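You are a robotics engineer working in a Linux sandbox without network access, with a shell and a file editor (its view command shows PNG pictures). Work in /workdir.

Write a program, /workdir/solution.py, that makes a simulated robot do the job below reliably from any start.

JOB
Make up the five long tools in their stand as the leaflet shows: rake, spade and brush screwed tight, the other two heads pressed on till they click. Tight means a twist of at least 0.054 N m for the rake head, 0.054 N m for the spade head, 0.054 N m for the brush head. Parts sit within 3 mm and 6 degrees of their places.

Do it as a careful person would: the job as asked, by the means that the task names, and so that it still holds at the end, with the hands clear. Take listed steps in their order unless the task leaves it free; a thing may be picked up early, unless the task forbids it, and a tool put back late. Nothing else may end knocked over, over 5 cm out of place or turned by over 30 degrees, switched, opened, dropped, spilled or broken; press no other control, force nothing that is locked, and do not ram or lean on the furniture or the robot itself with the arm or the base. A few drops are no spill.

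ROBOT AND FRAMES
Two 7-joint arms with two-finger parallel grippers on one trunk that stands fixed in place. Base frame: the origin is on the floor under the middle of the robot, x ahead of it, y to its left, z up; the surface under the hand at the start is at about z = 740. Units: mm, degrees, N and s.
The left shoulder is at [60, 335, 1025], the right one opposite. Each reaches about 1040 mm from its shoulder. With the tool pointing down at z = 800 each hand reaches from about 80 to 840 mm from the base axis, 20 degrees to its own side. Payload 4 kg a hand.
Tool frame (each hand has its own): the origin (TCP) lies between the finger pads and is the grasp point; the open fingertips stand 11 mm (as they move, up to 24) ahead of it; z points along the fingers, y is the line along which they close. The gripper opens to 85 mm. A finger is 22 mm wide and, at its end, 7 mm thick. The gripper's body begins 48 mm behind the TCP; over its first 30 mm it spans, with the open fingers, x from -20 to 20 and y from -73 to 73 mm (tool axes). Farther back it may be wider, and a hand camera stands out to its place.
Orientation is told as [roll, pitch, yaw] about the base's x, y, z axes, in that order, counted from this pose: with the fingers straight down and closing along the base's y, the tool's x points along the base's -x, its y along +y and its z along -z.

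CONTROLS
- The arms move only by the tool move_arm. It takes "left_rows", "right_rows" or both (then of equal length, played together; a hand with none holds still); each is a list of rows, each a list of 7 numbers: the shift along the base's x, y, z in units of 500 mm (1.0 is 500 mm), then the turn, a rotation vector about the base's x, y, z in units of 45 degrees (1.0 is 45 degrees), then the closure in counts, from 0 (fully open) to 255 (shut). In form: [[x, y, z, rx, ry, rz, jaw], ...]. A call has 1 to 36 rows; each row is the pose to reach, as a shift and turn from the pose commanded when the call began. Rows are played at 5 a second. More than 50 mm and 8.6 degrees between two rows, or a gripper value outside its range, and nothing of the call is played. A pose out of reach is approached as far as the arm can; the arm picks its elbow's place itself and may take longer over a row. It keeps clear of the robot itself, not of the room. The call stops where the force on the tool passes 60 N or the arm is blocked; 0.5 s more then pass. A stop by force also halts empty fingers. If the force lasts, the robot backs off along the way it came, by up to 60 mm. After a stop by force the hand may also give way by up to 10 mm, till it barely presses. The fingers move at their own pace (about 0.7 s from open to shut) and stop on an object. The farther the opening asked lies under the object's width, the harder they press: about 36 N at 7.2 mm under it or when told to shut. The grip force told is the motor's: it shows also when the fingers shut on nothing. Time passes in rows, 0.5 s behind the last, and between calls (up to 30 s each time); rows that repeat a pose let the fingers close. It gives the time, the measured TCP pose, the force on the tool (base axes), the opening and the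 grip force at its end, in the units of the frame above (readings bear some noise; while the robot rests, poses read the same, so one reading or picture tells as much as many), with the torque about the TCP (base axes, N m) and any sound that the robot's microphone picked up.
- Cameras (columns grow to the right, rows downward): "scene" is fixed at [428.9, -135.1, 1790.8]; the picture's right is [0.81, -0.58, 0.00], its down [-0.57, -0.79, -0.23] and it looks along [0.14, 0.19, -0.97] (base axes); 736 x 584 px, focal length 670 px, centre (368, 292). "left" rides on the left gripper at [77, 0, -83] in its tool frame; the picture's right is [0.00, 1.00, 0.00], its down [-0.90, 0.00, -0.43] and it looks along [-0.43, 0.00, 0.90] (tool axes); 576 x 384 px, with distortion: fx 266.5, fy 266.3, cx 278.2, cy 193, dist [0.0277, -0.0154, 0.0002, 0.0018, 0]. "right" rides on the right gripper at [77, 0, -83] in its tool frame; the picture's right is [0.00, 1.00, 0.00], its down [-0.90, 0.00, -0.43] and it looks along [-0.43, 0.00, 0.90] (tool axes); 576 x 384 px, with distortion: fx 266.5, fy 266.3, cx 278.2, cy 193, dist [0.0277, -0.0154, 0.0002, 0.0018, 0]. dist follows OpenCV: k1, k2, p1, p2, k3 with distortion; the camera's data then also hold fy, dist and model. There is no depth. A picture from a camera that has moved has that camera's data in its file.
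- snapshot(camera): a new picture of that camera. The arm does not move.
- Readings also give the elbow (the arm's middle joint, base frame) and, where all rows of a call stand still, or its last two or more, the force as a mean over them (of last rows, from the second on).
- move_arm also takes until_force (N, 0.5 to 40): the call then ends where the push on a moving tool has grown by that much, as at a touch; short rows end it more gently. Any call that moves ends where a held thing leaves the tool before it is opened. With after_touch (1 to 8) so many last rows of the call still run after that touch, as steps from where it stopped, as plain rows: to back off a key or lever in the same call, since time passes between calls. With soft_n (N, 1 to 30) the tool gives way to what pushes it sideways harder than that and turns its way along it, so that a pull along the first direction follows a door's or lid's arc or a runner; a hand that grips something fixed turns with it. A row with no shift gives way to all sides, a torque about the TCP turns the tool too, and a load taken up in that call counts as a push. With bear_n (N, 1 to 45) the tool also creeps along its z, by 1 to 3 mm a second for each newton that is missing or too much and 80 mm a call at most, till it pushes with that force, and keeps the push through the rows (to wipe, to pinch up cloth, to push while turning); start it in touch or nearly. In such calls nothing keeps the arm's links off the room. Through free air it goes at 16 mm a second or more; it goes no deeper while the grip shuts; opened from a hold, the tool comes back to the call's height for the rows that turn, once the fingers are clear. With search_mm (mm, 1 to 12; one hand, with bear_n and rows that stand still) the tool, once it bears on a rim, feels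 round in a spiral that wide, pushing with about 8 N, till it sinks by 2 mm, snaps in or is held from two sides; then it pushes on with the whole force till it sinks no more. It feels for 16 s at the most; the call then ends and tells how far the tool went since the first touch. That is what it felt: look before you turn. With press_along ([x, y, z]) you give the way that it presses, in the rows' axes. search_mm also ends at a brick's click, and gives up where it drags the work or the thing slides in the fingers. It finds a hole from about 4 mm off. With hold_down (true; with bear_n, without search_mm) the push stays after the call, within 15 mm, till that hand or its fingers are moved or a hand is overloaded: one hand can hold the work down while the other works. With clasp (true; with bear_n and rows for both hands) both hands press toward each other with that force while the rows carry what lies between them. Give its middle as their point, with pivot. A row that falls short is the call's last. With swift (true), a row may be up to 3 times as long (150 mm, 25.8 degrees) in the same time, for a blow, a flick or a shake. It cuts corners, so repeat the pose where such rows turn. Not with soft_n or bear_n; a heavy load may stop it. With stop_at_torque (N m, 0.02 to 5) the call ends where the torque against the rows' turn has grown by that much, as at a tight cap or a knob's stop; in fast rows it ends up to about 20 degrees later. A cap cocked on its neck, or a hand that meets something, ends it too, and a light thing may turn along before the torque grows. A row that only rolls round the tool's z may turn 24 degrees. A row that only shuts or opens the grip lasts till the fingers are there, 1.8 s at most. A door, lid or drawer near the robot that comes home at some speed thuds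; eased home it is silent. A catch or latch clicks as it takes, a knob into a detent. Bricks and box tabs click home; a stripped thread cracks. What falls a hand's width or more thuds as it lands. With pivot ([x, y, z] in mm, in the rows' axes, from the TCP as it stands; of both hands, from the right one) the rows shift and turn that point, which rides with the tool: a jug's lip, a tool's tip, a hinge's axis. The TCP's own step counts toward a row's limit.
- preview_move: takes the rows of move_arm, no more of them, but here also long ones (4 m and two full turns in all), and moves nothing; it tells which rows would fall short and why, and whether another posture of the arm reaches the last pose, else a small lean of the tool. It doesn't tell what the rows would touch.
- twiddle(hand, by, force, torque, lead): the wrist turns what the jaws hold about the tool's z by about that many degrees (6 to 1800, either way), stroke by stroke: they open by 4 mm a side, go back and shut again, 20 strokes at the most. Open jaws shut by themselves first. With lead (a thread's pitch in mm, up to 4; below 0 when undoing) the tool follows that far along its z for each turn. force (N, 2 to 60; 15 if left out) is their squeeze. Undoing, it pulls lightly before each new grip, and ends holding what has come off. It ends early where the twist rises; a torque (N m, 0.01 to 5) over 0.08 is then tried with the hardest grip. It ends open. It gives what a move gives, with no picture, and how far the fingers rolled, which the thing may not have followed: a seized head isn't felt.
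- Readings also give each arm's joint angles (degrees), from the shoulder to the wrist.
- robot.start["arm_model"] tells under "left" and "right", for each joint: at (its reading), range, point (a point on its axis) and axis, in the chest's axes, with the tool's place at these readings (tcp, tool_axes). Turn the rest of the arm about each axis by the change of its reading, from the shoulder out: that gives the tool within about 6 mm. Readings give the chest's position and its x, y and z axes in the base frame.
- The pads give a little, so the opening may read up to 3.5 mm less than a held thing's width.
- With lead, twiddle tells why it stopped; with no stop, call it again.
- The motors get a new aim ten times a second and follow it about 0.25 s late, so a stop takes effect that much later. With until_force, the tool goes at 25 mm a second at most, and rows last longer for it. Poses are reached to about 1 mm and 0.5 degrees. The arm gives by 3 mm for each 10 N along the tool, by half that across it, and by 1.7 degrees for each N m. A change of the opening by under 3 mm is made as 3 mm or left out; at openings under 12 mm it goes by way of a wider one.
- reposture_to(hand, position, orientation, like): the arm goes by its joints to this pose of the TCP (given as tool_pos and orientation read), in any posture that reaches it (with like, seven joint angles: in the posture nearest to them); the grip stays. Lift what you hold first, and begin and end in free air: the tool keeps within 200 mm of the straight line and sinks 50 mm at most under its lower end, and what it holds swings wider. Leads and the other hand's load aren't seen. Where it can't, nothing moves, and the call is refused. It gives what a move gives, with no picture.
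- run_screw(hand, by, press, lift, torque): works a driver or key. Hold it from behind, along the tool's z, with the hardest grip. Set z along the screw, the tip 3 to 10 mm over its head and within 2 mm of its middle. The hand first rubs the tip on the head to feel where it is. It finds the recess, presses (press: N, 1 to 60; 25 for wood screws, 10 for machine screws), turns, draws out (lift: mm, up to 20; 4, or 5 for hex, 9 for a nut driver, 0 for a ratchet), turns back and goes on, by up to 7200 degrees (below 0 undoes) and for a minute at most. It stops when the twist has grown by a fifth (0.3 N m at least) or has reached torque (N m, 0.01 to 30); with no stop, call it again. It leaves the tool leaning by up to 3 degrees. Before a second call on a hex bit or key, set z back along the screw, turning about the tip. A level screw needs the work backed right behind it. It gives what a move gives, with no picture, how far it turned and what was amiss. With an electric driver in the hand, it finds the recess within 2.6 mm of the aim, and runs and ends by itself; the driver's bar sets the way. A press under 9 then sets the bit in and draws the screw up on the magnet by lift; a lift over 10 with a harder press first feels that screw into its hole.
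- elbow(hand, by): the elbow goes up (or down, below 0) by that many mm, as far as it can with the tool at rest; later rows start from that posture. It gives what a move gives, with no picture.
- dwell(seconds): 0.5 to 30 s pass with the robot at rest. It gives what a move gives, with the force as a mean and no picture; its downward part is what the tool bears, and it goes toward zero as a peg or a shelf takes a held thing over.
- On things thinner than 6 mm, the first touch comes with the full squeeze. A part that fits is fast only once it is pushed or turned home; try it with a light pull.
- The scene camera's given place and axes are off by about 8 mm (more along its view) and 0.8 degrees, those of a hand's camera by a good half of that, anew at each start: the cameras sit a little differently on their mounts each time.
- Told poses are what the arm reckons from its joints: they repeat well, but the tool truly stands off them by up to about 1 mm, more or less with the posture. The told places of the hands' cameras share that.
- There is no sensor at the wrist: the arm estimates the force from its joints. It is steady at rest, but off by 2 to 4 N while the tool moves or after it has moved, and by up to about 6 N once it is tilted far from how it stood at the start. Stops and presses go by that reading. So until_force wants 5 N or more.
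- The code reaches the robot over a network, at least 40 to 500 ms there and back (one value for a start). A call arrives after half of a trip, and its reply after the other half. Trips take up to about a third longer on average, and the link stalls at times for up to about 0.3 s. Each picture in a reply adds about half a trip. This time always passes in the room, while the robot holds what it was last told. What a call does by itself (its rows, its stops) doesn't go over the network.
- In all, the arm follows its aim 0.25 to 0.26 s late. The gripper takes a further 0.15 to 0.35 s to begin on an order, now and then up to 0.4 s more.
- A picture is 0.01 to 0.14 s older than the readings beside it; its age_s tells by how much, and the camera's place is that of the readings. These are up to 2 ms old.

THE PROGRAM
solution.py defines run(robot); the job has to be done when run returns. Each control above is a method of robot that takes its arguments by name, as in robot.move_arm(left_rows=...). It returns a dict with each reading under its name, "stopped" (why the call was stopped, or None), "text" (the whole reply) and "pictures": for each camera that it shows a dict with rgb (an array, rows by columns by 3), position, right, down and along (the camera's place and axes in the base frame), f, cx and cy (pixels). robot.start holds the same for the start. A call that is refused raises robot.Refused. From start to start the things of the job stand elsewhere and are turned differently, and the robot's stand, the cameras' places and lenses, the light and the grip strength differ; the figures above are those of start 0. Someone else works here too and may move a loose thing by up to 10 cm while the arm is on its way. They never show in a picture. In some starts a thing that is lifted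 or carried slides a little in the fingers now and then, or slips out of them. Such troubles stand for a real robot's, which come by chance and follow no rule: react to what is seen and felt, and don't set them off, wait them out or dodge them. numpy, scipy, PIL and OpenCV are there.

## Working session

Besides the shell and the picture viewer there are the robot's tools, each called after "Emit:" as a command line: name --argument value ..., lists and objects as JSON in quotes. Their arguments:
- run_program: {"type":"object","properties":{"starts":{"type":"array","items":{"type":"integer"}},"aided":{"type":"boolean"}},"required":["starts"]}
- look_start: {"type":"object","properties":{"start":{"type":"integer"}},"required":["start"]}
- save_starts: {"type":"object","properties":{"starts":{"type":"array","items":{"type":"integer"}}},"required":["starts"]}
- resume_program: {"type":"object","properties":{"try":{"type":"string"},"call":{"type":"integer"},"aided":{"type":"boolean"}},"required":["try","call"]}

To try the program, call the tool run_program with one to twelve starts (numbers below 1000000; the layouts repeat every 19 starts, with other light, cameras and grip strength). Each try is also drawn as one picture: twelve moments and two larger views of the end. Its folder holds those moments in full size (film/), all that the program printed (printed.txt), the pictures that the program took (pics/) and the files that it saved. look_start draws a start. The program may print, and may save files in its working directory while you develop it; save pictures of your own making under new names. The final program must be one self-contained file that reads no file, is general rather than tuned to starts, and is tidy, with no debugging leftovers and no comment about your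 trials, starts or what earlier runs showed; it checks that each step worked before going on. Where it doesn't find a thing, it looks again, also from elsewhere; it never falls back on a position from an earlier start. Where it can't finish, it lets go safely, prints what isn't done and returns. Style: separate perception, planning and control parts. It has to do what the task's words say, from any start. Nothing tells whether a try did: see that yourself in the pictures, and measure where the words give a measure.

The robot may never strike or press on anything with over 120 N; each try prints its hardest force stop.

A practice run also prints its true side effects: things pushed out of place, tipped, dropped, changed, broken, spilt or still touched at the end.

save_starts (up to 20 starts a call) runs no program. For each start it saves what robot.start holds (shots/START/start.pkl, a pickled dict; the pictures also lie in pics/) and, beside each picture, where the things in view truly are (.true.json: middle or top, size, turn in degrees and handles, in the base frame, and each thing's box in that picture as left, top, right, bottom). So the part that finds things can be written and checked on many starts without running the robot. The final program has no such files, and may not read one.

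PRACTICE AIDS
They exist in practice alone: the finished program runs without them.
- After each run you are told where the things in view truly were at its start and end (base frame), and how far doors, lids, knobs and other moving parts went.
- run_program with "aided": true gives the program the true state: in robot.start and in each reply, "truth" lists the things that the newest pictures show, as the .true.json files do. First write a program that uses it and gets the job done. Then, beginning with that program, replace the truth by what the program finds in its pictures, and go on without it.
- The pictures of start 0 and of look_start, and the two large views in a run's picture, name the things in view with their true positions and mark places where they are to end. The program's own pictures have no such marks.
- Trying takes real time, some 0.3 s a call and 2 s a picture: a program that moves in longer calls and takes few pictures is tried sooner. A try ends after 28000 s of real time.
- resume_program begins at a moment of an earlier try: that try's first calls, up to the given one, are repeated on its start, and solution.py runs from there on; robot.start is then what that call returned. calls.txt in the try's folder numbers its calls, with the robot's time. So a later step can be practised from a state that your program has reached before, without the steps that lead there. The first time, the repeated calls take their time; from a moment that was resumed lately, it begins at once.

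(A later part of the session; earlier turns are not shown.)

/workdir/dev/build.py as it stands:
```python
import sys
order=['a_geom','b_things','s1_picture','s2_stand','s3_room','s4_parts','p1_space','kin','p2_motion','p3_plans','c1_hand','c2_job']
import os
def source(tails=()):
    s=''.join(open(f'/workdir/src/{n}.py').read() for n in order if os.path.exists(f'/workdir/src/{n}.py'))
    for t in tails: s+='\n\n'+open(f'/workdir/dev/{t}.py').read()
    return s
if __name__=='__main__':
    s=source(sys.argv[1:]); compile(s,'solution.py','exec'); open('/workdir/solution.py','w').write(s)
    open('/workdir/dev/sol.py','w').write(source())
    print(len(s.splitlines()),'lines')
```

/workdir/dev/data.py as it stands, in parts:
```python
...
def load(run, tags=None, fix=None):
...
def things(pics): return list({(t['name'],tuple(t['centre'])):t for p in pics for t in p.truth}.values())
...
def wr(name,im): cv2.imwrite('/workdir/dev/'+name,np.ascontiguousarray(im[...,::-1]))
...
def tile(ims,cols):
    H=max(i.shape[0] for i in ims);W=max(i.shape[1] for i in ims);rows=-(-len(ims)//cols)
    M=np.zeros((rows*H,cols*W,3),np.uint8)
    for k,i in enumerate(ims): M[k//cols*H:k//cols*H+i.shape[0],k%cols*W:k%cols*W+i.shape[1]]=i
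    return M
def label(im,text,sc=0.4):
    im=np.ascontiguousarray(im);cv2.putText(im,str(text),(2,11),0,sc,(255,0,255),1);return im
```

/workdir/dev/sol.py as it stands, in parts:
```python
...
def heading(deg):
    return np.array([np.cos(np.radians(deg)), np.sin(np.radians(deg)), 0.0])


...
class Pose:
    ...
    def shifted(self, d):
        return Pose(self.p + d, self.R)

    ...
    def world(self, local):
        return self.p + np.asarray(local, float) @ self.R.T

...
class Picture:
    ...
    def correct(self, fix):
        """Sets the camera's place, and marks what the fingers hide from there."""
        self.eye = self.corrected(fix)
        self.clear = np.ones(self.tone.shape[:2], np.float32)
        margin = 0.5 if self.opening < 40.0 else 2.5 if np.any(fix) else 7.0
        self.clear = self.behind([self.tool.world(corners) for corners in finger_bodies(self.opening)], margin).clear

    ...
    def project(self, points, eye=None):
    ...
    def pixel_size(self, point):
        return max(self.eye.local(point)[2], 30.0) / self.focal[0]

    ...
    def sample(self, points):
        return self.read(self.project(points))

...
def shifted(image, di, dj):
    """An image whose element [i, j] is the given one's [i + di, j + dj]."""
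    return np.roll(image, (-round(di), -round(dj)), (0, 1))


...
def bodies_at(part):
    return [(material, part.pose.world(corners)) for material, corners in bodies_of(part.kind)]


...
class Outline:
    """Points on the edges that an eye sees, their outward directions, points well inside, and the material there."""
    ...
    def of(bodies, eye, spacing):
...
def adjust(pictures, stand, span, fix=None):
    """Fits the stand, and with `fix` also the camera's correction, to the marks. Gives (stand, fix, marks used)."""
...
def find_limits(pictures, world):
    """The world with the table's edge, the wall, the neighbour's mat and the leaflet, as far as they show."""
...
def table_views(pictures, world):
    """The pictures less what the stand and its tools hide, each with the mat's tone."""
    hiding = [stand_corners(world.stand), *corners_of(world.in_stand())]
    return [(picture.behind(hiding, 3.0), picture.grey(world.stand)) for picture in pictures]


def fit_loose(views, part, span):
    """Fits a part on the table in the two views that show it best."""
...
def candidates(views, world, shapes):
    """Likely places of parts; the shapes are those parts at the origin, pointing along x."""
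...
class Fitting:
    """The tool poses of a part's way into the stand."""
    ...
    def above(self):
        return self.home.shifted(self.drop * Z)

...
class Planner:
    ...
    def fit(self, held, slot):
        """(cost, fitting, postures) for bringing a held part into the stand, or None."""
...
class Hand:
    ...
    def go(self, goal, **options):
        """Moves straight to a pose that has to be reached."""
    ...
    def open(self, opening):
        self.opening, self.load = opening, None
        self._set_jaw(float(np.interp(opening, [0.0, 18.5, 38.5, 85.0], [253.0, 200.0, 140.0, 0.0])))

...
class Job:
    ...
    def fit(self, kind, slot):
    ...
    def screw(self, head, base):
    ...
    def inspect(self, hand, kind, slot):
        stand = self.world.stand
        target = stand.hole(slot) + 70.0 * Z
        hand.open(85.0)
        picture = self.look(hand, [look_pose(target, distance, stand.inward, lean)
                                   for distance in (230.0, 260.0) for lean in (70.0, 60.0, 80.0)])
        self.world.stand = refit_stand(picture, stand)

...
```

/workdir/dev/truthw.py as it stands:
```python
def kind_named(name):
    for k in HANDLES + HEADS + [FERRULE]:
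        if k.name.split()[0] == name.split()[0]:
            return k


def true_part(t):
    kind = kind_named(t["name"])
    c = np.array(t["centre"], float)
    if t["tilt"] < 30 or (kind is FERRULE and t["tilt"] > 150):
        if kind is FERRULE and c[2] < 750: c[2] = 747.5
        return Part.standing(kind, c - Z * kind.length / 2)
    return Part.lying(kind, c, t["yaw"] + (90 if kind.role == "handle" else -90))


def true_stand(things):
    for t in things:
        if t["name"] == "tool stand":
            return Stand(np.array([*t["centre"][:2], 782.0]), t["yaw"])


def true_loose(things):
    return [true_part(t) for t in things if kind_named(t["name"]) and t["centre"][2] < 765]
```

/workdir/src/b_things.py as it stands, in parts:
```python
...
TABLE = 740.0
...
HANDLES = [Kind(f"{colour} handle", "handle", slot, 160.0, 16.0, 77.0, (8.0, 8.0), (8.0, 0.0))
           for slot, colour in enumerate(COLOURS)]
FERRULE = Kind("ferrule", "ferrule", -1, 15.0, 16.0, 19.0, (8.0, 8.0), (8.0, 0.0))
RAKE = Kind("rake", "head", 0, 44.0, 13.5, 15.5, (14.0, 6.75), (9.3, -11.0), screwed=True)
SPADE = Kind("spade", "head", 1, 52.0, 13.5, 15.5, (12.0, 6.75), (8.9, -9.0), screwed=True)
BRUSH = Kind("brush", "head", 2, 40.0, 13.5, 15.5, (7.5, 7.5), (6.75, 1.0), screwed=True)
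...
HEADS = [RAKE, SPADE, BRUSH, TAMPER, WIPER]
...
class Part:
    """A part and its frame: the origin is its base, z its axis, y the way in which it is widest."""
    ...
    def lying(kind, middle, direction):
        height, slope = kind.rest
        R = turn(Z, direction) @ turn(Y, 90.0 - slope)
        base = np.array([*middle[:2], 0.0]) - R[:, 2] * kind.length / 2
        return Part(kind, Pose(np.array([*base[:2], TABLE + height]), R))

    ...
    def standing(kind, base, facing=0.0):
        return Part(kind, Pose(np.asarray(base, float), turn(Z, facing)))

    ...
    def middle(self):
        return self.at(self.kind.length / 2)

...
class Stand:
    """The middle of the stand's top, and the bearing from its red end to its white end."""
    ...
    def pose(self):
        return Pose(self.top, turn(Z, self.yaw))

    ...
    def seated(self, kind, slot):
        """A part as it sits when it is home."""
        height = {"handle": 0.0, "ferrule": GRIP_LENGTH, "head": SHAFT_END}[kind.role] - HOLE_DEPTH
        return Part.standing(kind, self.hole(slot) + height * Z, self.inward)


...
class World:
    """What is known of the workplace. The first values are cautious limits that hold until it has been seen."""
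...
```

```bash
cd /workdir/runs; head -75 020_start0/printed.txt; tail -20 021_start0/solution.py
```

```text
[0.0 s, cpu 0, pic 0] survey 
[132.1 s, cpu 2, pic 12] move_aside rake
[132.1 s, cpu 2, pic 12] pick rake [797.  -1. 745.] right [0.0, 25.0, 15.0, 6.0]
[179.6 s, cpu 3, pic 13] fit red handle 0
[179.6 s, cpu 3, pic 13] pick red handle [540. -37. 748.] right [0.0, -12.0, 0.0, 4.0]
      in hand: off [0.3 0.3 0.7] tilt 0 width 16.1
   lowered red handle 0 0 [-0.3  0.2 28.9]
   lowered red handle 1 0 [-1.7 -0.5 -0.5]
[235.1 s, cpu 4, pic 16] fit yellow handle 1
[235.1 s, cpu 4, pic 16] pick yellow handle [529. 101. 748.] right [0.0, -12.0, 0.0, 6.0]
      in hand: off [ 0.   0.1 -2. ] tilt 0 width 16.1
   lowered yellow handle 0 0 [-0.6 -0.  31.9]
   lowered yellow handle 1 0 [-1.7 -0.4  1.3]
[294.7 s, cpu 4, pic 19] fit green handle 2
[294.7 s, cpu 5, pic 19] pick green handle [520. -84. 748.] right [0.0, -12.0, 0.0, 6.0]
      in hand: off [ 0.6  0.  -1.1] tilt 1 width 16.1
   lowered green handle 0 0 [ 0.4 -0.4 32.9]
   lowered green handle 1 0 [-2.8  0.3  3.2]
[348.0 s, cpu 5, pic 22] fit blue handle 3
[348.0 s, cpu 5, pic 22] pick blue handle [533.  58. 748.] right [0.0, -12.0, 0.0, 6.0]
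      in hand: off [-0.5 -0.2  0.3] tilt 0 width 16.1
   lowered blue handle 0 0 [ 0.3 -0.  -0.8]
[399.9 s, cpu 6, pic 25] fit white handle 4
[399.9 s, cpu 6, pic 25] pick white handle [545.   0. 748.] right [0.0, -12.0, 0.0, 6.0]
      in hand: off [-0.2 -0.4  0.7] tilt 0 width 16.1
   lowered white handle 0 0 [ 0.4 -0.2 -0.7]
[449.9 s, cpu 6, pic 28] fit ferrule 0
[449.9 s, cpu 7, pic 28] pick ferrule [721. 176. 748.] right [0.0, 38.0, 0.0, 7.0]
      in hand: off [ 0.5 -0.1 -0.3] tilt 0 width 16.1
      stud: centre off [-0.5 -0.6  0. ] tilt 0
   lowered ferrule 0 0 [ 0.3 -0.3 -0.2]
[492.6 s, cpu 7, pic 31] fit ferrule 1
[492.6 s, cpu 8, pic 31] pick ferrule [622. 143. 748.] right [0.0, 38.0, 0.0, 7.0]
      in hand: off [-0.2 -0.4 -0.3] tilt 0 width 16.1
      stud: centre off [-0.7 -0.9  0. ] tilt 0
   lowered ferrule 0 0 [-0.2  0.3  0.4]
[530.7 s, cpu 8, pic 34] fit ferrule 2
[530.7 s, cpu 9, pic 34] pick ferrule [431.   9. 748.] right [0.0, 38.0, 0.0, 7.0]
      in hand: off [-0.7  0.1 -0.5] tilt 1 width 15.6
      stud: centre off [ 0.  -0.2  0. ] tilt 0
   lowered ferrule 0 0 [-0.2 -0.2  0.3]
[576.5 s, cpu 9, pic 37] fit ferrule 3
[576.5 s, cpu 10, pic 37] pick ferrule [553. 227. 748.] right [15.0, 38.0, 0.0, 7.0]
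      in hand: off [ 0.6 -0.7 -0.2] tilt 0 width 16.1
      stud: centre off [-0.2 -0.5  0. ] tilt 0
   lowered ferrule 0 0 [0.1 0.4 0.3]
[620.3 s, cpu 10, pic 40] fit ferrule 4
[620.3 s, cpu 10, pic 40] pick ferrule [782. 318. 748.] right [30.0, 54.0, 0.0, 7.0]
      in hand: off [-0.8 -0.6 -0.2] tilt 0 width 16.1
      stud: centre off [0.5 0.2 0. ] tilt 0
   lowered ferrule 0 0 [ 0.2 -0.7  0.4]
[668.7 s, cpu 11, pic 43] fit rake 0
[668.7 s, cpu 11, pic 43] pick rake [ 481. -243.  745.] right [0.0, -12.0, 0.0, 6.0]
      in hand: off [ 0.4 -0.5  0.5] tilt 1 width 14.0
      stud: centre off [-0.5 -0.6  0. ] tilt 0
   lowered rake 0 0 [0.6 0.5 2.7]
Trying again: the right hand did not get where it should.
[760.0 s, cpu 12, pic 51] fit rake 0
Trying again: no plan for the rake.
[803.3 s, cpu 12, pic 57] fit rake 0
Trying again: no plan for the rake.
[844.1 s, cpu 13, pic 63] fit spade 1
[844.1 s, cpu 13, pic 63] pick spade [ 652. -228.  745.] right [0.0, -12.0, 0.0, 6.0]
      in hand: off [-0.4 -0.5  0.7] tilt 1 width 14.0
      stud: centre off [-0.7 -0.9  0. ] tilt 0
   lowered spade 0 0 [ 0.4 -0.2  2.5]
Trying again: the right hand did not get where it should.
[944.8 s, cpu 14, pic 71] fit spade 1
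Trying again: no plan for the spade.
[988.4 s, cpu 14, pic 77] fit spade 1
Trying again: no plan for the spade.
[1029.5 s, cpu 15, pic 83] fit brush 2
[1029.5 s, cpu 15, pic 83] pick brush [ 572. -188.  747.] right [0.0, -12.0, 0.0, 6.0]
      in hand: off [ 0.6  0.2 -0.6] tilt 1 width 13.6
      stud: centre off [ 0.  -0.2  0. ] tilt 0
    except Exception:
        traceback.print_exc(file=sys.stdout)
    finally:
        print(f"end at {STATE.get('t')} s, cpu {time.process_time() - _T0:.0f}, {len(LOG)} pictures")
        pickle.dump(LOG, open("log.pkl", "wb"))


ARM = b'\x80\x04\x95\xad\x06\x00\x00\x00\x00\x00\x00}\x94(\x8c\x04left\x94}\x94(\x8c\x02at\x94]\x94(G@\x13(\xf5\xc2\x8f\\)G@@tz\xe1G\xae\x14G\xc0A\x02\x8f\\(\xf5\xc3G@Q\xc7\xae\x14z\xe1HG@1\xe8\xf5\xc2\x8f\\)G@TE\x1e\xb8Q\xeb\x85G@a\xd8\xf5\xc2\x8f\\)e\x8c\x05range\x94]\x94(]\x94(G\xc0e\xe0\x00\x00\x00\x00\x00G@e\xe0\x00\x00\x00\x00\x00e]\x94(G\xc0_\x80\x00\x00\x00\x00\x00G@_\x80\x00\x00\x00\x00\x00e]\x94(G\xc0e\xe0\x00\x00\x00\x00\x00G@e\xe0\x00\x00\x00\x00\x00e]\x94(G@\x00\x00\x00\x00\x00\x00\x00G@b \x00\x00\x00\x00\x00e]\x94(G\xc0e\xe0\x00\x00\x00\x00\x00G@e\xe0\x00\x00\x00\x00\x00e]\x94(G\xc0]@\x00\x00\x00\x00\x00G@]@\x00\x00\x00\x00\x00e]\x94(G\xc0e\xe0\x00\x00\x00\x00\x00G@e\xe0\x00\x00\x00\x00\x00ee\x8c\x05point\x94]\x94(]\x94(G@N\x00\x00\x00\x00\x00\x00G@t\xa0\x00\x00\x00\x00\x00G\xc0`\x0c\xcc\xcc\xcc\xcc\xcde]\x94(G@N@\x00\x00\x00\x00\x00G@t\xf6fffffG\x00\x00\x00\x00\x00\x00\x00\x00e]\x94(G@e\xdc\xcc\xcc\xcc\xcc\xcdG@t\xc333333G@f\x1333333e]\x94(G@q\xd6fffffG@s\xd9\x99\x99\x99\x99\x9aG@v333333e]\x94(G@{\xe0\x00\x00\x00\x00\x00G@g\x8333333G@tNfffffe]\x94(G@\x80\x89\x99\x99\x99\x99\x9aG@_,\xcc\xcc\xcc\xcc\xcdG@sI\x99\x99\x99\x99\x9ae]\x94(G@\x80\x89\x99\x99\x99\x99\x9aG@_ \x00\x00\x00\x00\x00G@a\xa333333ee\x8c\x04axis\x94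]\x94(]\x94(G\x00\x00\x00\x00\x00\x00\x00\x00G\x00\x00\x00\x00\x00\x00\x00\x00G\xbf\xf0\x00\x00\x00\x00\x00\x00e]\x94(G?\xb5`A\x897K\xc7G?\xef\xe3S\xf7\xce\xd9\x17G\x00\x00\x00\x00\x00\x00\x00\x00e]\x94(G?\xe1S&\x17\xc1\xbd\xa5G\xbf\xa7>\xab6z\x0f\x91G?\xea\xdd/\x1a\x9f\xbewe]\x94(G?\xe11\x8f\xc5\x04\x81oG?\xe9,\xa5zxl"G\xbf\xd3t\xbcj~\xf9\xdbe]\x94(G?\xe9/\xecV\xd5\xcf\xabG\xbf\xe3\x1cC,\xa5zxG\xbf\xc3\xc6\xa7\xef\x9d\xb2-e]\x94(G?\xe3X\x10bM\xd2\xf2G?\xe9}\xbfH\x7f\xcb\x92G\xbf*6\xe2\xeb\x1cC-e]\x94(G?3\xa9*0U2aG\xbf@bM\xd2\xf1\xa9\xfcG\xbf\xf0\x00\x00\x00\x00\x00\x00ee\x8c\x06slides\x94]\x94(\x89\x89\x89\x89\x89\x89\x89e\x8c\x03tcp\x94]\x94(G@\x80\x89\x99\x99\x99\x99\x9aG@_\x19\x99\x99\x99\x99\x9aG\xbf\xec\xcc\xcc\xcc\xcc\xcc\xcde\x8c\ttool_axes\x94]\x94(]\x94(G\xbf\xf0\x00\x00\x00\x00\x00\x00G\xbf@bM\xd2\xf1\xa9\xfcG\xbf3\xa9*0U2ae]\x94(G\xbf@bM\xd2\xf1\xa9\xfcG?\xf0\x00\x00\x00\x00\x00\x00G\xbf@bM\xd2\xf1\xa9\xfce]\x94(G?3\xa9*0U2aG\xbf@bM\xd2\xf1\xa9\xfcG\xbf\xf0\x00\x00\x00\x00\x00\x00eeu\x8c\x05right\x94}\x94(h\x03]\x94(G\xc07Q\xeb\x85\x1e\xb8RG@?aG\xae\x14z\xe1G\xc0M\xde\xb8Q\xeb\x85\x1fG@UQG\xae\x14z\xe1G@;=p\xa3\xd7\n=G@S\xb7\xae\x14z\xe1HG@a\xc0\xf5\xc2\x8f\\)eh\x05]\x94(]\x94(G\xc0e\xe0\x00\x00\x00\x00\x00G@e\xe0\x00\x00\x00\x00\x00e]\x94(G\xc0_\x80\x00\x00\x00\x00\x00G@_\x80\x00\x00\x00\x00\x00e]\x94(G\xc0e\xe0\x00\x00\x00\x00\x00G@e\xe0\x00\x00\x00\x00\x00e]\x94(G@\x00\x00\x00\x00\x00\x00\x00G@b \x00\x00\x00\x00\x00e]\x94(G\xc0e\xe0\x00\x00\x00\x00\x00G@e\xe0\x00\x00\x00\x00\x00e]\x94(G\xc0]@\x00\x00\x00\x00\x00G@]@\x00\x00\x00\x00\x00e]\x94(G\xc0e\xe0\x00\x00\x00\x00\x00G@e\xe0\x00\x00\x00\x00\x00eeh\x0e]\x94(]\x94(G@N\x00\x00\x00\x00\x00\x00G\xc0t\xa0\x00\x00\x00\x00\x00G\xc0`\x0c\xcc\xcc\xcc\xcc\xcde]\x94(G@L\xf333333G\xc0t\xeefffffG\x00\x00\x00\x00\x00\x00\x00\x00e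]\x94(G@c\x80\x00\x00\x00\x00\x00G\xc0x\x0333333G@fs33333e]\x94(G@o\xb0\x00\x00\x00\x00\x00G\xc0zk33333G@v\xa1\x99\x99\x99\x99\x9ae]\x94(G@y\xbc\xcc\xcc\xcc\xcc\xcdG\xc0rA\x99\x99\x99\x99\x9aG@tQ\x99\x99\x99\x99\x9ae]\x94(G@~\xdb33333G\xc0l\x80\x00\x00\x00\x00\x00G@s\x0efffffe]\x94(G@~\xdc\xcc\xcc\xcc\xcc\xcdG\xc0ls33333G@a,\xcc\xcc\xcc\xcc\xcdeeh\x17]\x94(]\x94(G\x00\x00\x00\x00\x00\x00\x00\x00G\x00\x00\x00\x00\x00\x00\x00\x00G?\xf0\x00\x00\x00\x00\x00\x00e]\x94(G?\xd9Vl\xf4\x1f!-G?\xedb\xb6\xae}VmG\x00\x00\x00\x00\x00\x00\x00\x00e]\x94(G\xbf\xde\x9a\xd4,<\x9e\xedG?\xcaa|\x1b\xdaQ\x1aG\xbf\xebQ\x82\xa9\x93\x0b\xe1e]\x94(G\xbf\xde\x90\xff\x97$tTG?\xe8&\x80\x9dIQ\x83G?\xdc\xc9\x85\xf0oiDe]\x94(G\xbf\xe8\xc3\xc9\xee\xcb\xfb\x16G\xbf\xe3Q\x82\xa9\x93\x0b\xe1G?\xc8u\xf6\xfd!\xff.e]\x94(G\xbf\xe3\xae\x14z\xe1G\xaeG?\xe9<6\x114\x04\xeaG?C\xa9*0U2ae]\x94(G\xbfS\xa9*0U2aG\xbf[\xdaQ\x19\xce\x07_G?\xf0\x00\x00\x00\x00\x00\x00eeh ]\x94(\x89\x89\x89\x89\x89\x89\x89eh"]\x94(G@~\xdefffffG\xc0li\x99\x99\x99\x99\x9aG\xc0\x12ffffffeh$]\x94(]\x94(G\xbf\xf0\x00\x00\x00\x00\x00\x00G?3\xa9*0U2aG\xbfS\xa9*0U2ae]\x94(G?3\xa9*0U2aG?\xf0\x00\x00\x00\x00\x00\x00G?[\xdaQ\x19\xce\x07_e]\x94(G?S\xa9*0U2aG?[\xdaQ\x19\xce\x07_G\xbf\xf0\x00\x00\x00\x00\x00\x00eeuu.'


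def run(robot):
    robot.start["arm_model"] = robot.start.get("arm_model") or pickle.loads(ARM)
    h = Hand(robot, "right")
    print(robot.start["text"])
    h.jaw = 255.0
    h.open(23.5)
    print(STATE["reply"]["text"])
    goal = h.aim.shifted(-60 * heading(-6) + 15 * Z)
    print(goal.p, h.line(goal, step=15.0))
    print(STATE["reply"]["text"])
```

```bash
cd /workdir/dev; python - <<'E'
from data import *
P={p.index:p for p in load('/workdir/runs/020_start0')}
wr('a.png',tile([label(P[i].rgb,i) for i in (14,20,29,38,44,125,13,28,42)],3))
E
```

```text
(no output)
```

View /workdir/dev/a.png

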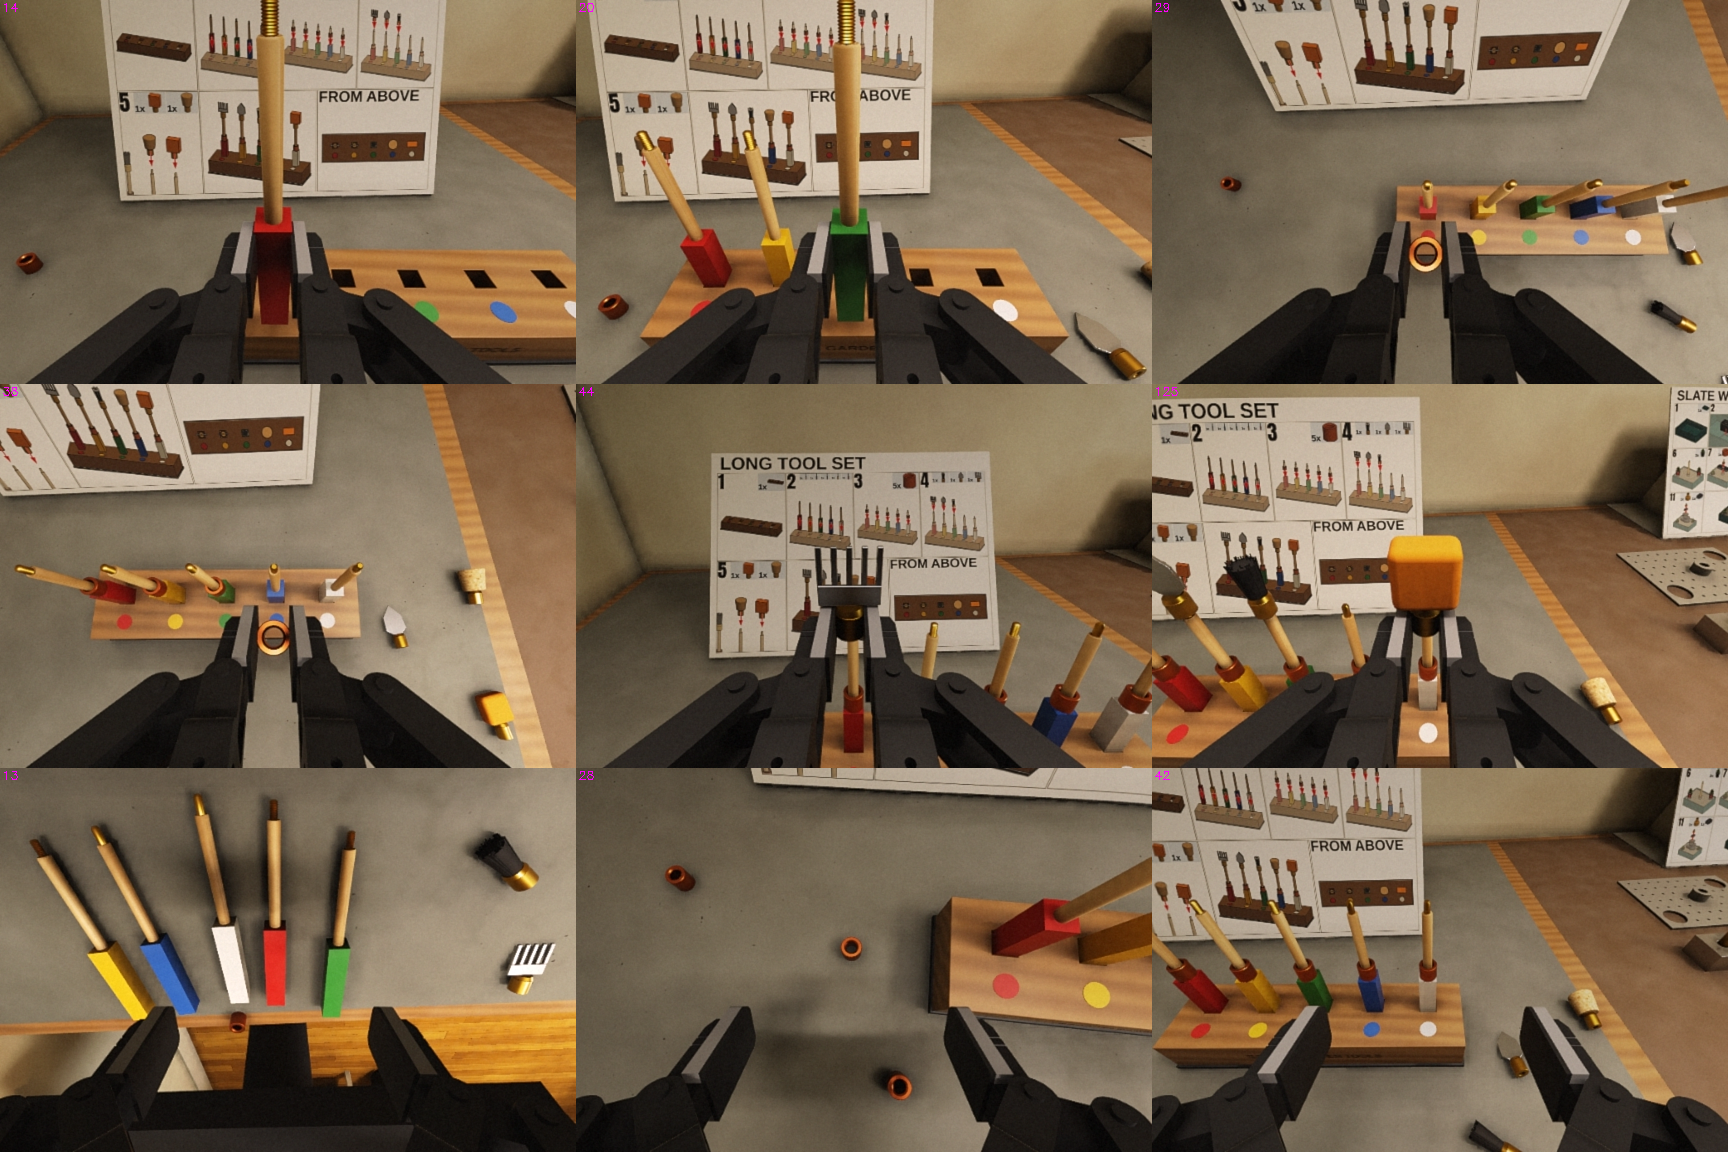

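```bash
cd /workdir/dev; python - <<'E'
import pickle
L=pickle.load(open('/workdir/runs/020_start0/log.pkl','rb'))
e=L[44]
arm=pickle.load(open('/workdir/shots/0/start.pkl','rb'))['arm_model']
keep={k:e[k] for k in ('loose','fitted','stand','limits')}
open('res1.py','w').write('ARM=%r\nSAVED=%r\n'%(pickle.dumps(arm),pickle.dumps(keep))+'''
def undump(d):
    return None if d is None else Part([k for k in HANDLES+HEADS+[FERRULE] if k.name==d[0]][0], Pose(d[1], d[2]))
Fitting.sighting = property(lambda self: self.above.shifted(8.0 * Z + 30.0 * self.away + 30.0 * np.cross(Z, self.away)))
def _run(self):
    e = pickle.loads(SAVED)
    self.world = World(*e["limits"], stand=Stand(*e["stand"]), loose=[undump(d) for d in e["loose"]], fitted=e["fitted"] | {("head", 0)})
    h = self.busy = self.right
    h.jaw, h.opening = 185.0, 23.5
    h.go(h.aim.shifted(-60 * heading(self.world.stand.inward) + 15 * Z), step=15.0)
    self.inspect(h, RAKE, 0)
    self.screw(RAKE, self.world.stand.seated(RAKE, 0).pose.p + [-0.5, -0.6, 0])
    self.inspect(h, RAKE, 0)
    for kind in (SPADE, BRUSH):
        self.fit(kind, kind.slot)
Job.run = _run
_run1 = run
def run(robot):
    robot.start["arm_model"] = robot.start.get("arm_model") or pickle.loads(ARM)
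    _run1(robot)
''')
E
python build.py truthw aided logtail res1; sed -n 392,399p ../runs/021_start0/calls.txt
```

```text
1759 lines
392 703.5 s dwell
393 703.8 s snapshot
394 705.4 s move_arm
395 706.3 s move_arm
396 708.2 s move_arm
397 710.0 s move_arm
398 710.9 s move_arm
399 712.7 s move_arm
```

Emit:
resume_program --try "020_start0" --call 397 --aided true

```text
start 0: the program ran to its end; ended at 1679 s after 423 calls; force stops 0; side effects: none; picture: runs/023_start0/film.png
truly, at the start (base frame, mm): tool stand middle [697.0, -33.0, 761.0], turned -96.0 degrees; red tool handle middle [540.0, -37.0, 748.0], turned -94.0 degrees; ferrule middle [721.0, 176.0, 747.0], turned -27.0 degrees; yellow tool handle middle [529.0, 101.0, 748.0], turned -86.0 degrees; ferrule middle [782.0, 318.0, 747.0], turned -53.0 degrees; green tool handle middle [520.0, -84.0, 748.0], turned -92.0 degrees; ferrule middle [431.0, 9.0, 747.0], turned -123.0 degrees; blue tool handle middle [533.0, 58.0, 748.0], turned -85.0 degrees; ferrule middle [622.0, 143.0, 747.0], turned -64.0 degrees; white tool handle middle [545.0, 0.0, 748.0], turned -90.0 degrees; ferrule middle [553.0, 227.0, 747.0], turned 42.0 degrees; rake head middle [797.0, -1.0, 745.0], turned 146.0 degrees; spade head middle [652.0, -228.0, 745.0], turned 94.0 degrees; brush head middle [572.0, -188.0, 747.0], turned 147.0 degrees; tamper head middle [689.0, -328.0, 751.0], turned 179.0 degrees; wiper head middle [544.0, -318.0, 748.0], turned 98.0 degrees
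truly, at the end (base frame, mm): tool stand middle [697.0, -33.0, 761.0], turned -96.0 degrees; red tool handle middle [716.0, 75.0, 830.0], turned -99.0 degrees; ferrule middle [716.0, 76.0, 837.0], turned -37.0 degrees; yellow tool handle middle [710.0, 21.0, 830.0], turned -98.0 degrees; ferrule middle [693.0, -144.0, 837.0], turned -89.0 degrees; green tool handle middle [705.0, -34.0, 830.0], turned -96.0 degrees; ferrule middle [706.0, -34.0, 837.0], turned -131.0 degrees; blue tool handle middle [699.0, -89.0, 830.0], turned -96.0 degrees; ferrule middle [710.0, 21.0, 837.0], turned -72.0 degrees; white tool handle middle [694.0, -143.0, 830.0], turned -96.0 degrees; ferrule middle [699.0, -89.0, 837.0], turned 21.0 degrees; rake head middle [716.0, 75.0, 922.0], turned 83.0 degrees; spade head middle [710.0, 21.0, 926.0], turned 79.0 degrees; brush head middle [705.0, -34.0, 920.0], turned 163.0 degrees; tamper head middle [689.0, -328.0, 751.0], turned 179.0 degrees; wiper head middle [544.0, -318.0, 748.0], turned 98.0 degrees
5.0, -34.0, 923.0], 114.0, 0)]
      1 [-0.11, 0.16, -0.13] [0.4, 1.9, 1.2] 13.6 []
      2 [-0.03, 0.03, -0.09] [1.0, 1.3, 0.5] 13.6 [([705.0, -34.0, 923.0], 14.0, 0)]
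      3 [0.07, 0.15, -0.28] [1.0, 2.0, 1.5] 13.6 []
      4 [-0.1, 0.04, -0.07] [1.4, 1.2, 0.1] 13.6 [([705.0, -34.0, 923.0], -86.0, 0)]
      5 [-0.05, 0.03, -0.2] [-1.0, 3.0, 1.1] 13.6 []
      6 [0.05, 0.24, -0.11] [-0.3, 2.3, 2.1] 13.6 [([705.0, -34.0, 923.0], 175.0, 0)]
      7 [0.1, 0.15, 0.12] [-0.7, 0.7, 1.2] 13.6 []
      8 [-0.04, -0.04, -0.18] [-0.7, 2.1, 0.5] 13.6 [([705.0, -34.0, 923.0], 76.0, 0)]
      9 [-0.03, 0.17, -0.21] [0.0, 1.5, 0.8] 13.6 []
      10 [0.05, 0.02, 0.07] [-0.1, 1.4, 0.2] 13.6 [([705.0, -34.0, 922.0], -23.0, 0)]
      11 [0.1, 0.26, -0.01] [0.1, 1.2, 1.2] 13.6 []
      12 [-0.08, 0.01, -0.21] [0.1, 3.1, 1.0] 13.6 [([705.0, -34.0, 922.0], -123.0, 0)]
      13 [0.06, 0.4, -0.3] [1.2, 1.9, 2.4] 13.6 []
      14 [-0.05, 0.18, -0.03] [0.7, 1.9, 0.9] 13.6 [([705.0, -34.0, 922.0], 137.0, 0)]
      15 [-0.01, 0.11, -0.19] [-0.5, 2.2, 0.5] 13.6 []
      16 [-0.05, 0.22, -0.15] [-1.0, 1.9, 0.8] 13.6 [([705.0, -34.0, 922.0], 39.0, 0)]
      17 [-0.08, 0.13, -0.04] [-1.2, 1.8, 0.7] 13.6 []
      18 [0.15, 0.38, -0.16] [1.3, 1.2, 2.2] 13.6 [([705.0, -34.0, 922.0], -60.0, 0)]
      19 [0.01, 0.05, -0.25] [0.0, 2.3, 0.0] 13.6 []
      20 [0.07, 0.31, -0.06] [-1.1, 0.8, 1.6] 13.6 [([705.0, -34.0, 922.0], -158.0, 0)]
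      21 [-0.04, 0.2, -0.29] [0.1, 2.5, 0.0] 13.6 []
      22 [-0.08, 0.19, -0.03] [-0.1, 0.8, 0.9] 13.6 [([705.0, -34.0, 921.0], 103.0, 0)]
      23 [-0.01, 0.3, -0.26] [-1.0, 2.8, 1.7] 13.6 []
      24 [0.08, 0.08, -0.31] [0.4, 2.6, 0.5] 13.6 [([705.0, -34.0, 921.0], 3.0, 0)]
      25 [0.08, 0.17, -0.19] [0.1, 2.7, 2.4] 13.6 []
      26 [-0.18, -0.21, -0.08] [0.1, 2.4, -0.7] 14.0 [([705.0, -34.0, 921.0], -94.0, 0)]
      27 [0.03, 0.21, -0.15] [0.1, 2.4, 1.2] 13.6 []
      28 [0.09, 0.21, 0.03] [-0.5, 2.2, 2.5] 13.6 [([705.0, -34.0, 921.0], 168.0, 0)]
      29 [0.03, 0.11, 0.0] [-1.3, 2.1, 1.1] 13.6 []
      30 [0.18, 0.12, -0.06] [0.3, 1.9, -0.6] 13.6 [([704.0, -34.0, 921.0], 160.0, 0)]
      31 [-0.04, -0.09, -0.17] [0.2, 3.3, -0.1] 13.6 []
      32 [0.29, 0.23, -0.13] [0.2, 1.9, -1.5] 13.6 [([704.0, -34.0, 921.0], 160.0, 0)]
      33 [0.13, -0.01, -0.09] [-0.2, 2.7, -2.2] 13.6 []
      34 [0.13, 0.25, 0.05] [-0.6, 1.7, -1.1] 13.6 [([705.0, -34.0, 921.0], 160.0, 0)]
      35 [-0.01, 0.08, -0.03] [0.4, 1.8, -2.8] 13.6 []
end at 1678.2 s, cpu 4, 56 pictures
```

```bash
cd /workdir/runs; cat 023_start0/printed.txt | cut -c1-140 | head -100; sed -n 410,430p 023_start0/calls.txt
```

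```text
[717.7 s, cpu 0, pic 1] screw rake
  screw rake right stroke 60.0
      0 [0.22, 0.11, -0.02] [0.1, 1.9, -0.1] 13.6 [([716.0, 75.0, 926.0], 26.0, 0)]
      1 [0.07, 0.21, -0.16] [-0.5, 2.6, 0.3] 13.6 []
      2 [0.09, 0.1, -0.19] [-0.8, 2.4, 2.1] 13.6 [([716.0, 75.0, 925.0], -93.0, 0)]
      3 [0.3, 0.32, -0.21] [-0.3, 2.9, 0.7] 13.6 []
      4 [0.05, -0.11, -0.22] [0.0, 2.8, -0.3] 13.6 [([715.0, 75.0, 925.0], 148.0, 0)]
      5 [0.1, 0.06, -0.25] [0.5, 3.4, 0.1] 13.6 []
      6 [-0.12, -0.07, -0.19] [-1.6, 2.6, -0.5] 13.6 [([716.0, 75.0, 925.0], 29.0, 0)]
      7 [-0.05, -0.01, -0.08] [-0.4, 2.3, 0.0] 14.0 []
      8 [0.18, 0.21, 0.09] [-0.6, 1.6, 1.7] 13.6 [([716.0, 74.0, 924.0], -90.0, 0)]
      9 [-0.02, 0.14, -0.09] [-1.3, 3.2, 0.8] 13.6 []
      10 [0.29, 0.18, 0.04] [-0.1, 1.9, 1.9] 14.0 [([716.0, 75.0, 924.0], 151.0, 0)]
      11 [-0.03, 0.2, -0.36] [-0.4, 4.3, 1.1] 13.6 []
      12 [0.28, 0.36, -0.11] [-1.2, 2.8, 1.7] 13.6 [([716.0, 75.0, 924.0], 32.0, 0)]
      13 [0.12, 0.1, -0.04] [-0.7, 1.7, 0.8] 13.6 []
      14 [0.23, 0.19, -0.12] [0.4, 1.8, 1.0] 13.6 [([716.0, 75.0, 924.0], -86.0, 0)]
      15 [0.16, 0.2, -0.12] [0.8, 2.9, 1.3] 14.0 []
      16 [0.25, 0.12, -0.16] [-0.7, 3.4, 0.9] 13.6 [([716.0, 75.0, 923.0], 156.0, 0)]
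      17 [0.11, 0.28, -0.16] [-0.1, 2.7, 1.4] 13.6 []
      18 [0.15, 0.11, -0.02] [-1.3, 1.9, 1.2] 14.0 [([716.0, 74.0, 923.0], 37.0, 0)]
      19 [-0.05, 0.25, 0.1] [-2.4, 1.9, 1.3] 13.6 []
      20 [0.02, 0.16, -0.1] [0.5, 2.6, 1.2] 13.6 [([716.0, 74.0, 923.0], -82.0, 0)]
      21 [0.18, 0.0, -0.02] [-0.5, 1.9, -0.1] 13.6 []
      22 [-0.17, -0.16, 0.03] [0.6, 1.8, -1.2] 13.6 [([716.0, 75.0, 922.0], 166.0, 0)]
      23 [0.29, 0.09, 0.01] [-1.7, 2.4, 1.1] 14.0 []
      24 [0.26, 0.37, 0.04] [0.1, 1.7, 2.6] 13.6 [([715.0, 75.0, 922.0], 81.0, 0)]
      25 [0.04, 0.05, 0.04] [-0.9, 3.0, 0.7] 14.0 []
      26 [0.18, 0.26, 0.1] [-0.2, 1.7, 1.4] 14.0 [([715.0, 76.0, 922.0], 82.0, 0)]
      27 [0.07, 0.4, 0.03] [0.6, 2.4, 1.8] 13.6 []
      28 [0.34, 0.28, 0.16] [0.2, 1.5, 1.6] 14.0 [([715.0, 75.0, 923.0], 82.0, 0)]
      29 [-0.07, 0.05, -0.1] [-0.5, 2.3, 0.8] 14.0 []
[994.2 s, cpu 1, pic 17] fit spade 1
[994.2 s, cpu 1, pic 17] pick spade [ 652. -228.  745.] right [0.0, -12.0, 0.0, 6.0]
      in hand: off [-0.6  0.6  0.6] tilt 0 width 14.0
      stud: centre off [-0.7 -0.9  0. ] tilt 0
   lowered spade 0 0 [0.2 0.2 1.9]
[1042.1 s, cpu 2, pic 19] screw spade
  screw spade right stroke 60.0
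      0 [-0.1, 0.16, -0.23] [0.2, 3.3, 1.4] 13.6 [([711.0, 20.0, 929.0], 21.0, 0)]
      1 [0.1, -0.01, -0.19] [-0.1, 3.5, 0.2] 13.6 []
      2 [0.06, 0.0, 0.24] [-2.1, 0.8, 1.0] 14.0 [([711.0, 20.0, 929.0], -98.0, 0)]
      3 [0.01, 0.26, 0.04] [0.6, 1.7, 0.8] 13.6 []
      4 [0.23, 0.31, -0.01] [-0.4, 1.8, 3.1] 13.6 [([711.0, 20.0, 929.0], 143.0, 0)]
      5 [0.04, -0.1, -0.12] [0.7, 3.5, 0.3] 14.0 []
      6 [0.12, 0.33, -0.12] [-1.4, 1.9, 1.8] 13.6 [([710.0, 19.0, 928.0], 24.0, 0)]
      7 [0.17, 0.12, -0.03] [-0.6, 1.7, 1.0] 13.6 []
      8 [0.13, -0.03, 0.05] [-0.1, 2.4, -0.1] 14.0 [([710.0, 19.0, 928.0], -96.0, 0)]
      9 [0.2, 0.26, -0.15] [-0.6, 3.0, 1.2] 13.6 []
      10 [0.04, 0.14, -0.09] [-0.6, 2.6, 1.3] 13.6 [([710.0, 20.0, 928.0], 145.0, 0)]
      11 [0.33, 0.09, -0.03] [0.2, 2.2, 1.1] 13.6 []
      12 [-0.11, 0.01, -0.29] [-0.1, 3.0, -1.0] 13.6 [([710.0, 20.0, 929.0], 27.0, 0)]
      13 [0.12, 0.14, -0.21] [-0.2, 2.4, 1.0] 14.0 []
      14 [-0.05, 0.0, 0.01] [-1.0, 1.9, 0.2] 13.6 [([710.0, 21.0, 928.0], -93.0, 0)]
      15 [-0.11, 0.2, -0.17] [-0.9, 3.2, 0.8] 13.6 []
      16 [0.06, 0.14, -0.12] [-0.3, 2.7, 0.5] 14.0 [([711.0, 20.0, 927.0], 149.0, 0)]
      17 [-0.06, 0.04, -0.32] [0.9, 3.5, 0.1] 13.6 []
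      18 [0.15, 0.24, -0.14] [-0.7, 2.7, 1.0] 13.6 [([711.0, 20.0, 927.0], 30.0, 0)]
      19 [0.21, 0.27, -0.21] [0.3, 2.9, 1.6] 14.0 []
      20 [0.01, 0.18, -0.13] [-1.5, 3.5, 0.8] 13.6 [([710.0, 20.0, 928.0], -88.0, 0)]
      21 [0.1, 0.23, -0.14] [1.4, 2.1, 1.1] 14.0 []
      22 [0.13, 0.07, -0.21] [-0.1, 4.2, 1.1] 13.6 [([711.0, 19.0, 926.0], 154.0, 0)]
      23 [-0.02, 0.04, -0.25] [-2.3, 5.4, 0.9] 13.6 []
      24 [0.03, 0.06, 0.0] [1.3, 2.8, 0.4] 13.6 [([710.0, 20.0, 927.0], 77.0, 0)]
      25 [0.11, 0.31, 0.01] [-0.8, 2.8, 0.3] 13.6 []
      26 [0.03, 0.15, -0.11] [0.9, 3.7, 1.3] 13.6 [([709.0, 20.0, 927.0], 77.0, 0)]
      27 [0.1, 0.29, -0.02] [-0.2, 2.7, 1.8] 13.6 []
      28 [0.26, 0.41, -0.13] [3.2, 1.2, 1.6] 13.6 [([709.0, 21.0, 927.0], 77.0, 0)]
      29 [0.26, 0.31, 0.11] [-1.0, 2.6, 1.6] 13.6 []
[1326.4 s, cpu 2, pic 35] fit brush 2
[1326.4 s, cpu 2, pic 35] pick brush [ 572. -188.  747.] right [0.0, -12.0, 0.0, 6.0]
      in hand: off [-1.4  0.3  0.3] tilt 2 width 14.0
      stud: centre off [ 0.  -0.2  0. ] tilt 0
   lowered brush 0 0 [ 0.9 -0.1  3.1]
[1369.7 s, cpu 3, pic 37] screw brush
  screw brush right stroke 50.0
      0 [-0.06, 0.22, -0.33] [0.4, 2.6, 1.3] 13.6 [([705.0, -34.0, 923.0], 114.0, 0)]
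      1 [-0.11, 0.16, -0.13] [0.4, 1.9, 1.2] 13.6 []
      2 [-0.03, 0.03, -0.09] [1.0, 1.3, 0.5] 13.6 [([705.0, -34.0, 923.0], 14.0, 0)]
      3 [0.07, 0.15, -0.28] [1.0, 2.0, 1.5] 13.6 []
      4 [-0.1, 0.04, -0.07] [1.4, 1.2, 0.1] 13.6 [([705.0, -34.0, 923.0], -86.0, 0)]
      5 [-0.05, 0.03, -0.2] [-1.0, 3.0, 1.1] 13.6 []
      6 [0.05, 0.24, -0.11] [-0.3, 2.3, 2.1] 13.6 [([705.0, -34.0, 923.0], 175.0, 0)]
      7 [0.1, 0.15, 0.12] [-0.7, 0.7, 1.2] 13.6 []
      8 [-0.04, -0.04, -0.18] [-0.7, 2.1, 0.5] 13.6 [([705.0, -34.0, 923.0], 76.0, 0)]
      9 [-0.03, 0.17, -0.21] [0.0, 1.5, 0.8] 13.6 []
      10 [0.05, 0.02, 0.07] [-0.1, 1.4, 0.2] 13.6 [([705.0, -34.0, 922.0], -23.0, 0)]
      11 [0.1, 0.26, -0.01] [0.1, 1.2, 1.2] 13.6 []
      12 [-0.08, 0.01, -0.21] [0.1, 3.1, 1.0] 13.6 [([705.0, -34.0, 922.0], -123.0, 0)]
      13 [0.06, 0.4, -0.3] [1.2, 1.9, 2.4] 13.6 []
      14 [-0.05, 0.18, -0.03] [0.7, 1.9, 0.9] 13.6 [([705.0, -34.0, 922.0], 137.0, 0)]
      15 [-0.01, 0.11, -0.19] [-0.5, 2.2, 0.5] 13.6 []
      16 [-0.05, 0.22, -0.15] [-1.0, 1.9, 0.8] 13.6 [([705.0, -34.0, 922.0], 39.0, 0)]
      17 [-0.08, 0.13, -0.04] [-1.2, 1.8, 0.7] 13.6 []
      18 [0.15, 0.38, -0.16] [1.3, 1.2, 2.2] 13.6 [([705.0, -34.0, 922.0], -60.0, 0)]
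      19 [0.01, 0.05, -0.25] [0.0, 2.3, 0.0] 13.6 []
      20 [0.07, 0.31, -0.06] [-1.1, 0.8, 1.6] 13.6 [([705.0, -34.0, 922.0], -158.0, 0)]
      21 [-0.04, 0.2, -0.29] [0.1, 2.5, 0.0] 13.6 []
      22 [-0.08, 0.19, -0.03] [-0.1, 0.8, 0.9] 13.6 [([705.0, -34.0, 921.0], 103.0, 0)]
      23 [-0.01, 0.3, -0.26] [-1.0, 2.8, 1.7] 13.6 []
410 731.6 s move_arm
411 734.9 s move_arm
412 738.6 s move_arm
413 739.9 s move_arm
414 743.1 s move_arm
415 746.8 s move_arm
416 747.0 s snapshot
417 748.3 s move_arm
418 751.5 s move_arm
419 755.2 s move_arm
420 756.5 s move_arm
421 759.8 s move_arm
422 763.8 s move_arm
423 764.0 s snapshot
424 765.3 s move_arm
425 768.5 s move_arm
426 772.3 s move_arm
427 773.6 s move_arm
428 776.7 s move_arm
429 780.7 s move_arm
430 780.9 s snapshot
```

View /workdir/runs/023_start0/film.png

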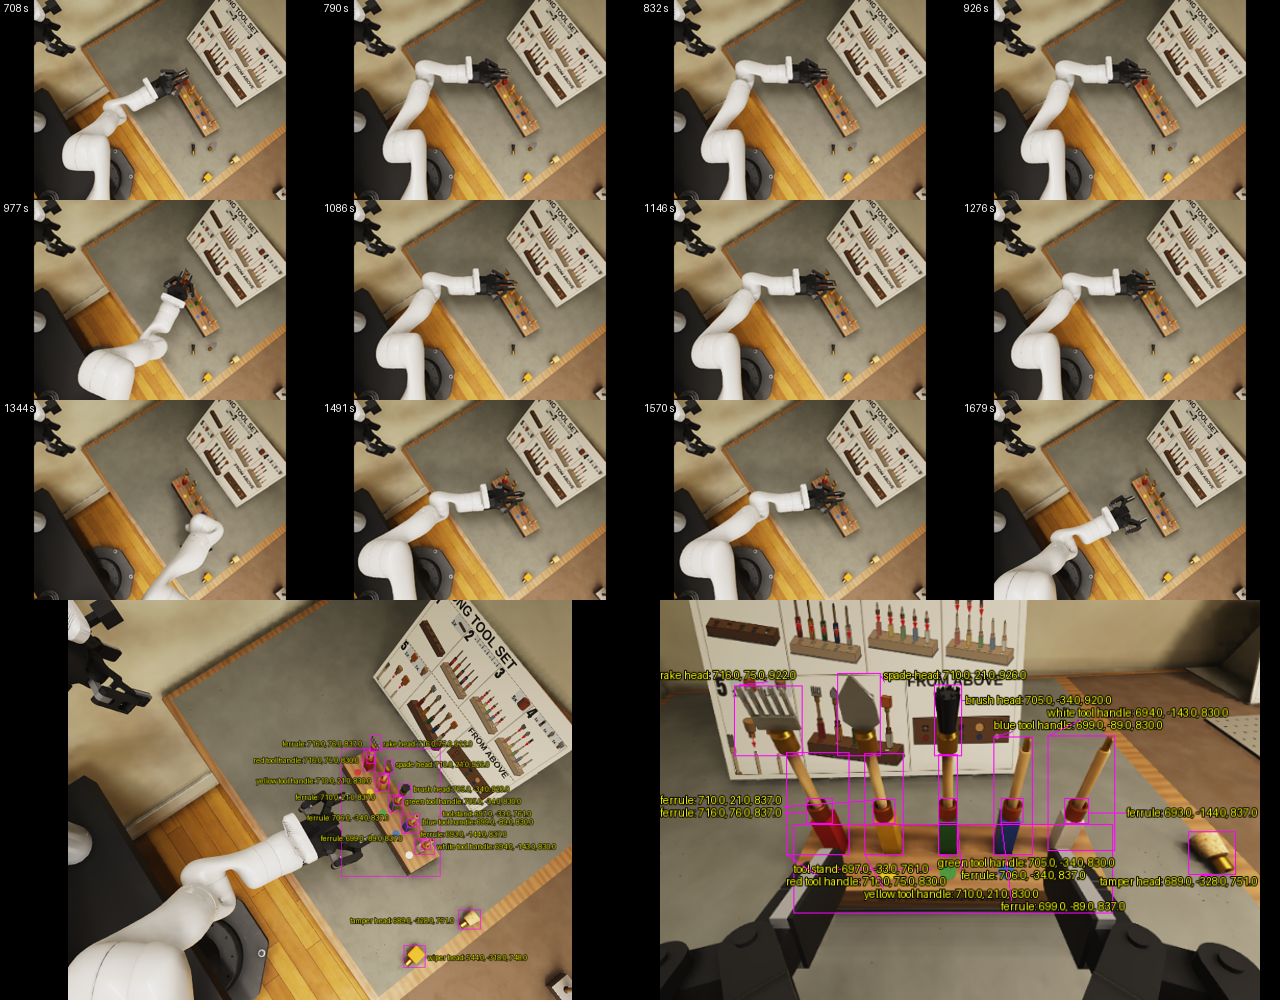

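```bash
cd /workdir/dev; cat > t13.py <<'E'
from data import *
ALL=HANDLES+[FERRULE]*5+HEADS
def draw(p,part,res=0.5,size=70,col=(0,255,255)):
    c=part.middle; u=p.project(c); k=p.pixel_size(c); h=int(size/2/k)+1
    s=140/(2*h); M=np.array([[s,0,70-s*u[0]],[0,s,70-s*u[1]]])
    im=cv2.warpAffine(np.ascontiguousarray(p.rgb),M,(140,140),flags=cv2.INTER_CUBIC)
    o=Outline.of(bodies_at(part),p.eye.p,2.5)
    for q in p.project(o.points): cv2.circle(im,tuple((M@[*q,1]).round().astype(int).tolist()),0,col,-1)
    return im
if __name__=='__main__':
  ims=[]
  for run in ['020_start0']+[f'022_start{i}' for i in range(1,13)]:
    pics=load('/workdir/runs/'+run); th=things(pics[:6]); st=true_stand(th)
    for side in ('left','right'):
        v=[p for p in pics[:12] if p.side==side]; fix=np.zeros(6)
        for span in (12,4):
            _,fix,used=adjust(v,st,span,fix)
            for p in v:p.correct(fix)
    pics=pics[:6]; w=find_limits(pics,World(stand=st))
    views=table_views(pics,w)
    shapes=[Part.lying(kind, np.zeros(2), 0.0) for kind in dict.fromkeys(ALL)]+[Part.standing(FERRULE,TABLE*Z)]
    fits=[fit_loose(views,p,3.0) for p in candidates(views,w,shapes)]
    T=true_loose(th)
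    def ok(p): return any(t.kind is p.kind and np.linalg.norm((p.middle-t.middle)[:2])<9 and p.upright==t.upright for t in T)
    bad=sorted([f for f in fits if not ok(f[1])],key=lambda f:-f[0])[:6]
    for q,part in bad:
        p=min((v[0] for v in views if v[0].sample(part.middle[None,None])[1].all()),key=lambda p:np.linalg.norm(p.eye.p-part.middle),default=pics[0])
        ims.append(label(draw(p,part,size=70 if part.kind.role!='handle' else 200),'%s %s%s %d'%(run[9:],part.kind.name[:3],'^'*bool(part.upright),100*q)))
  wr('a.png',tile(ims,12))
E
python t13.py
```

```text
(no output)
```

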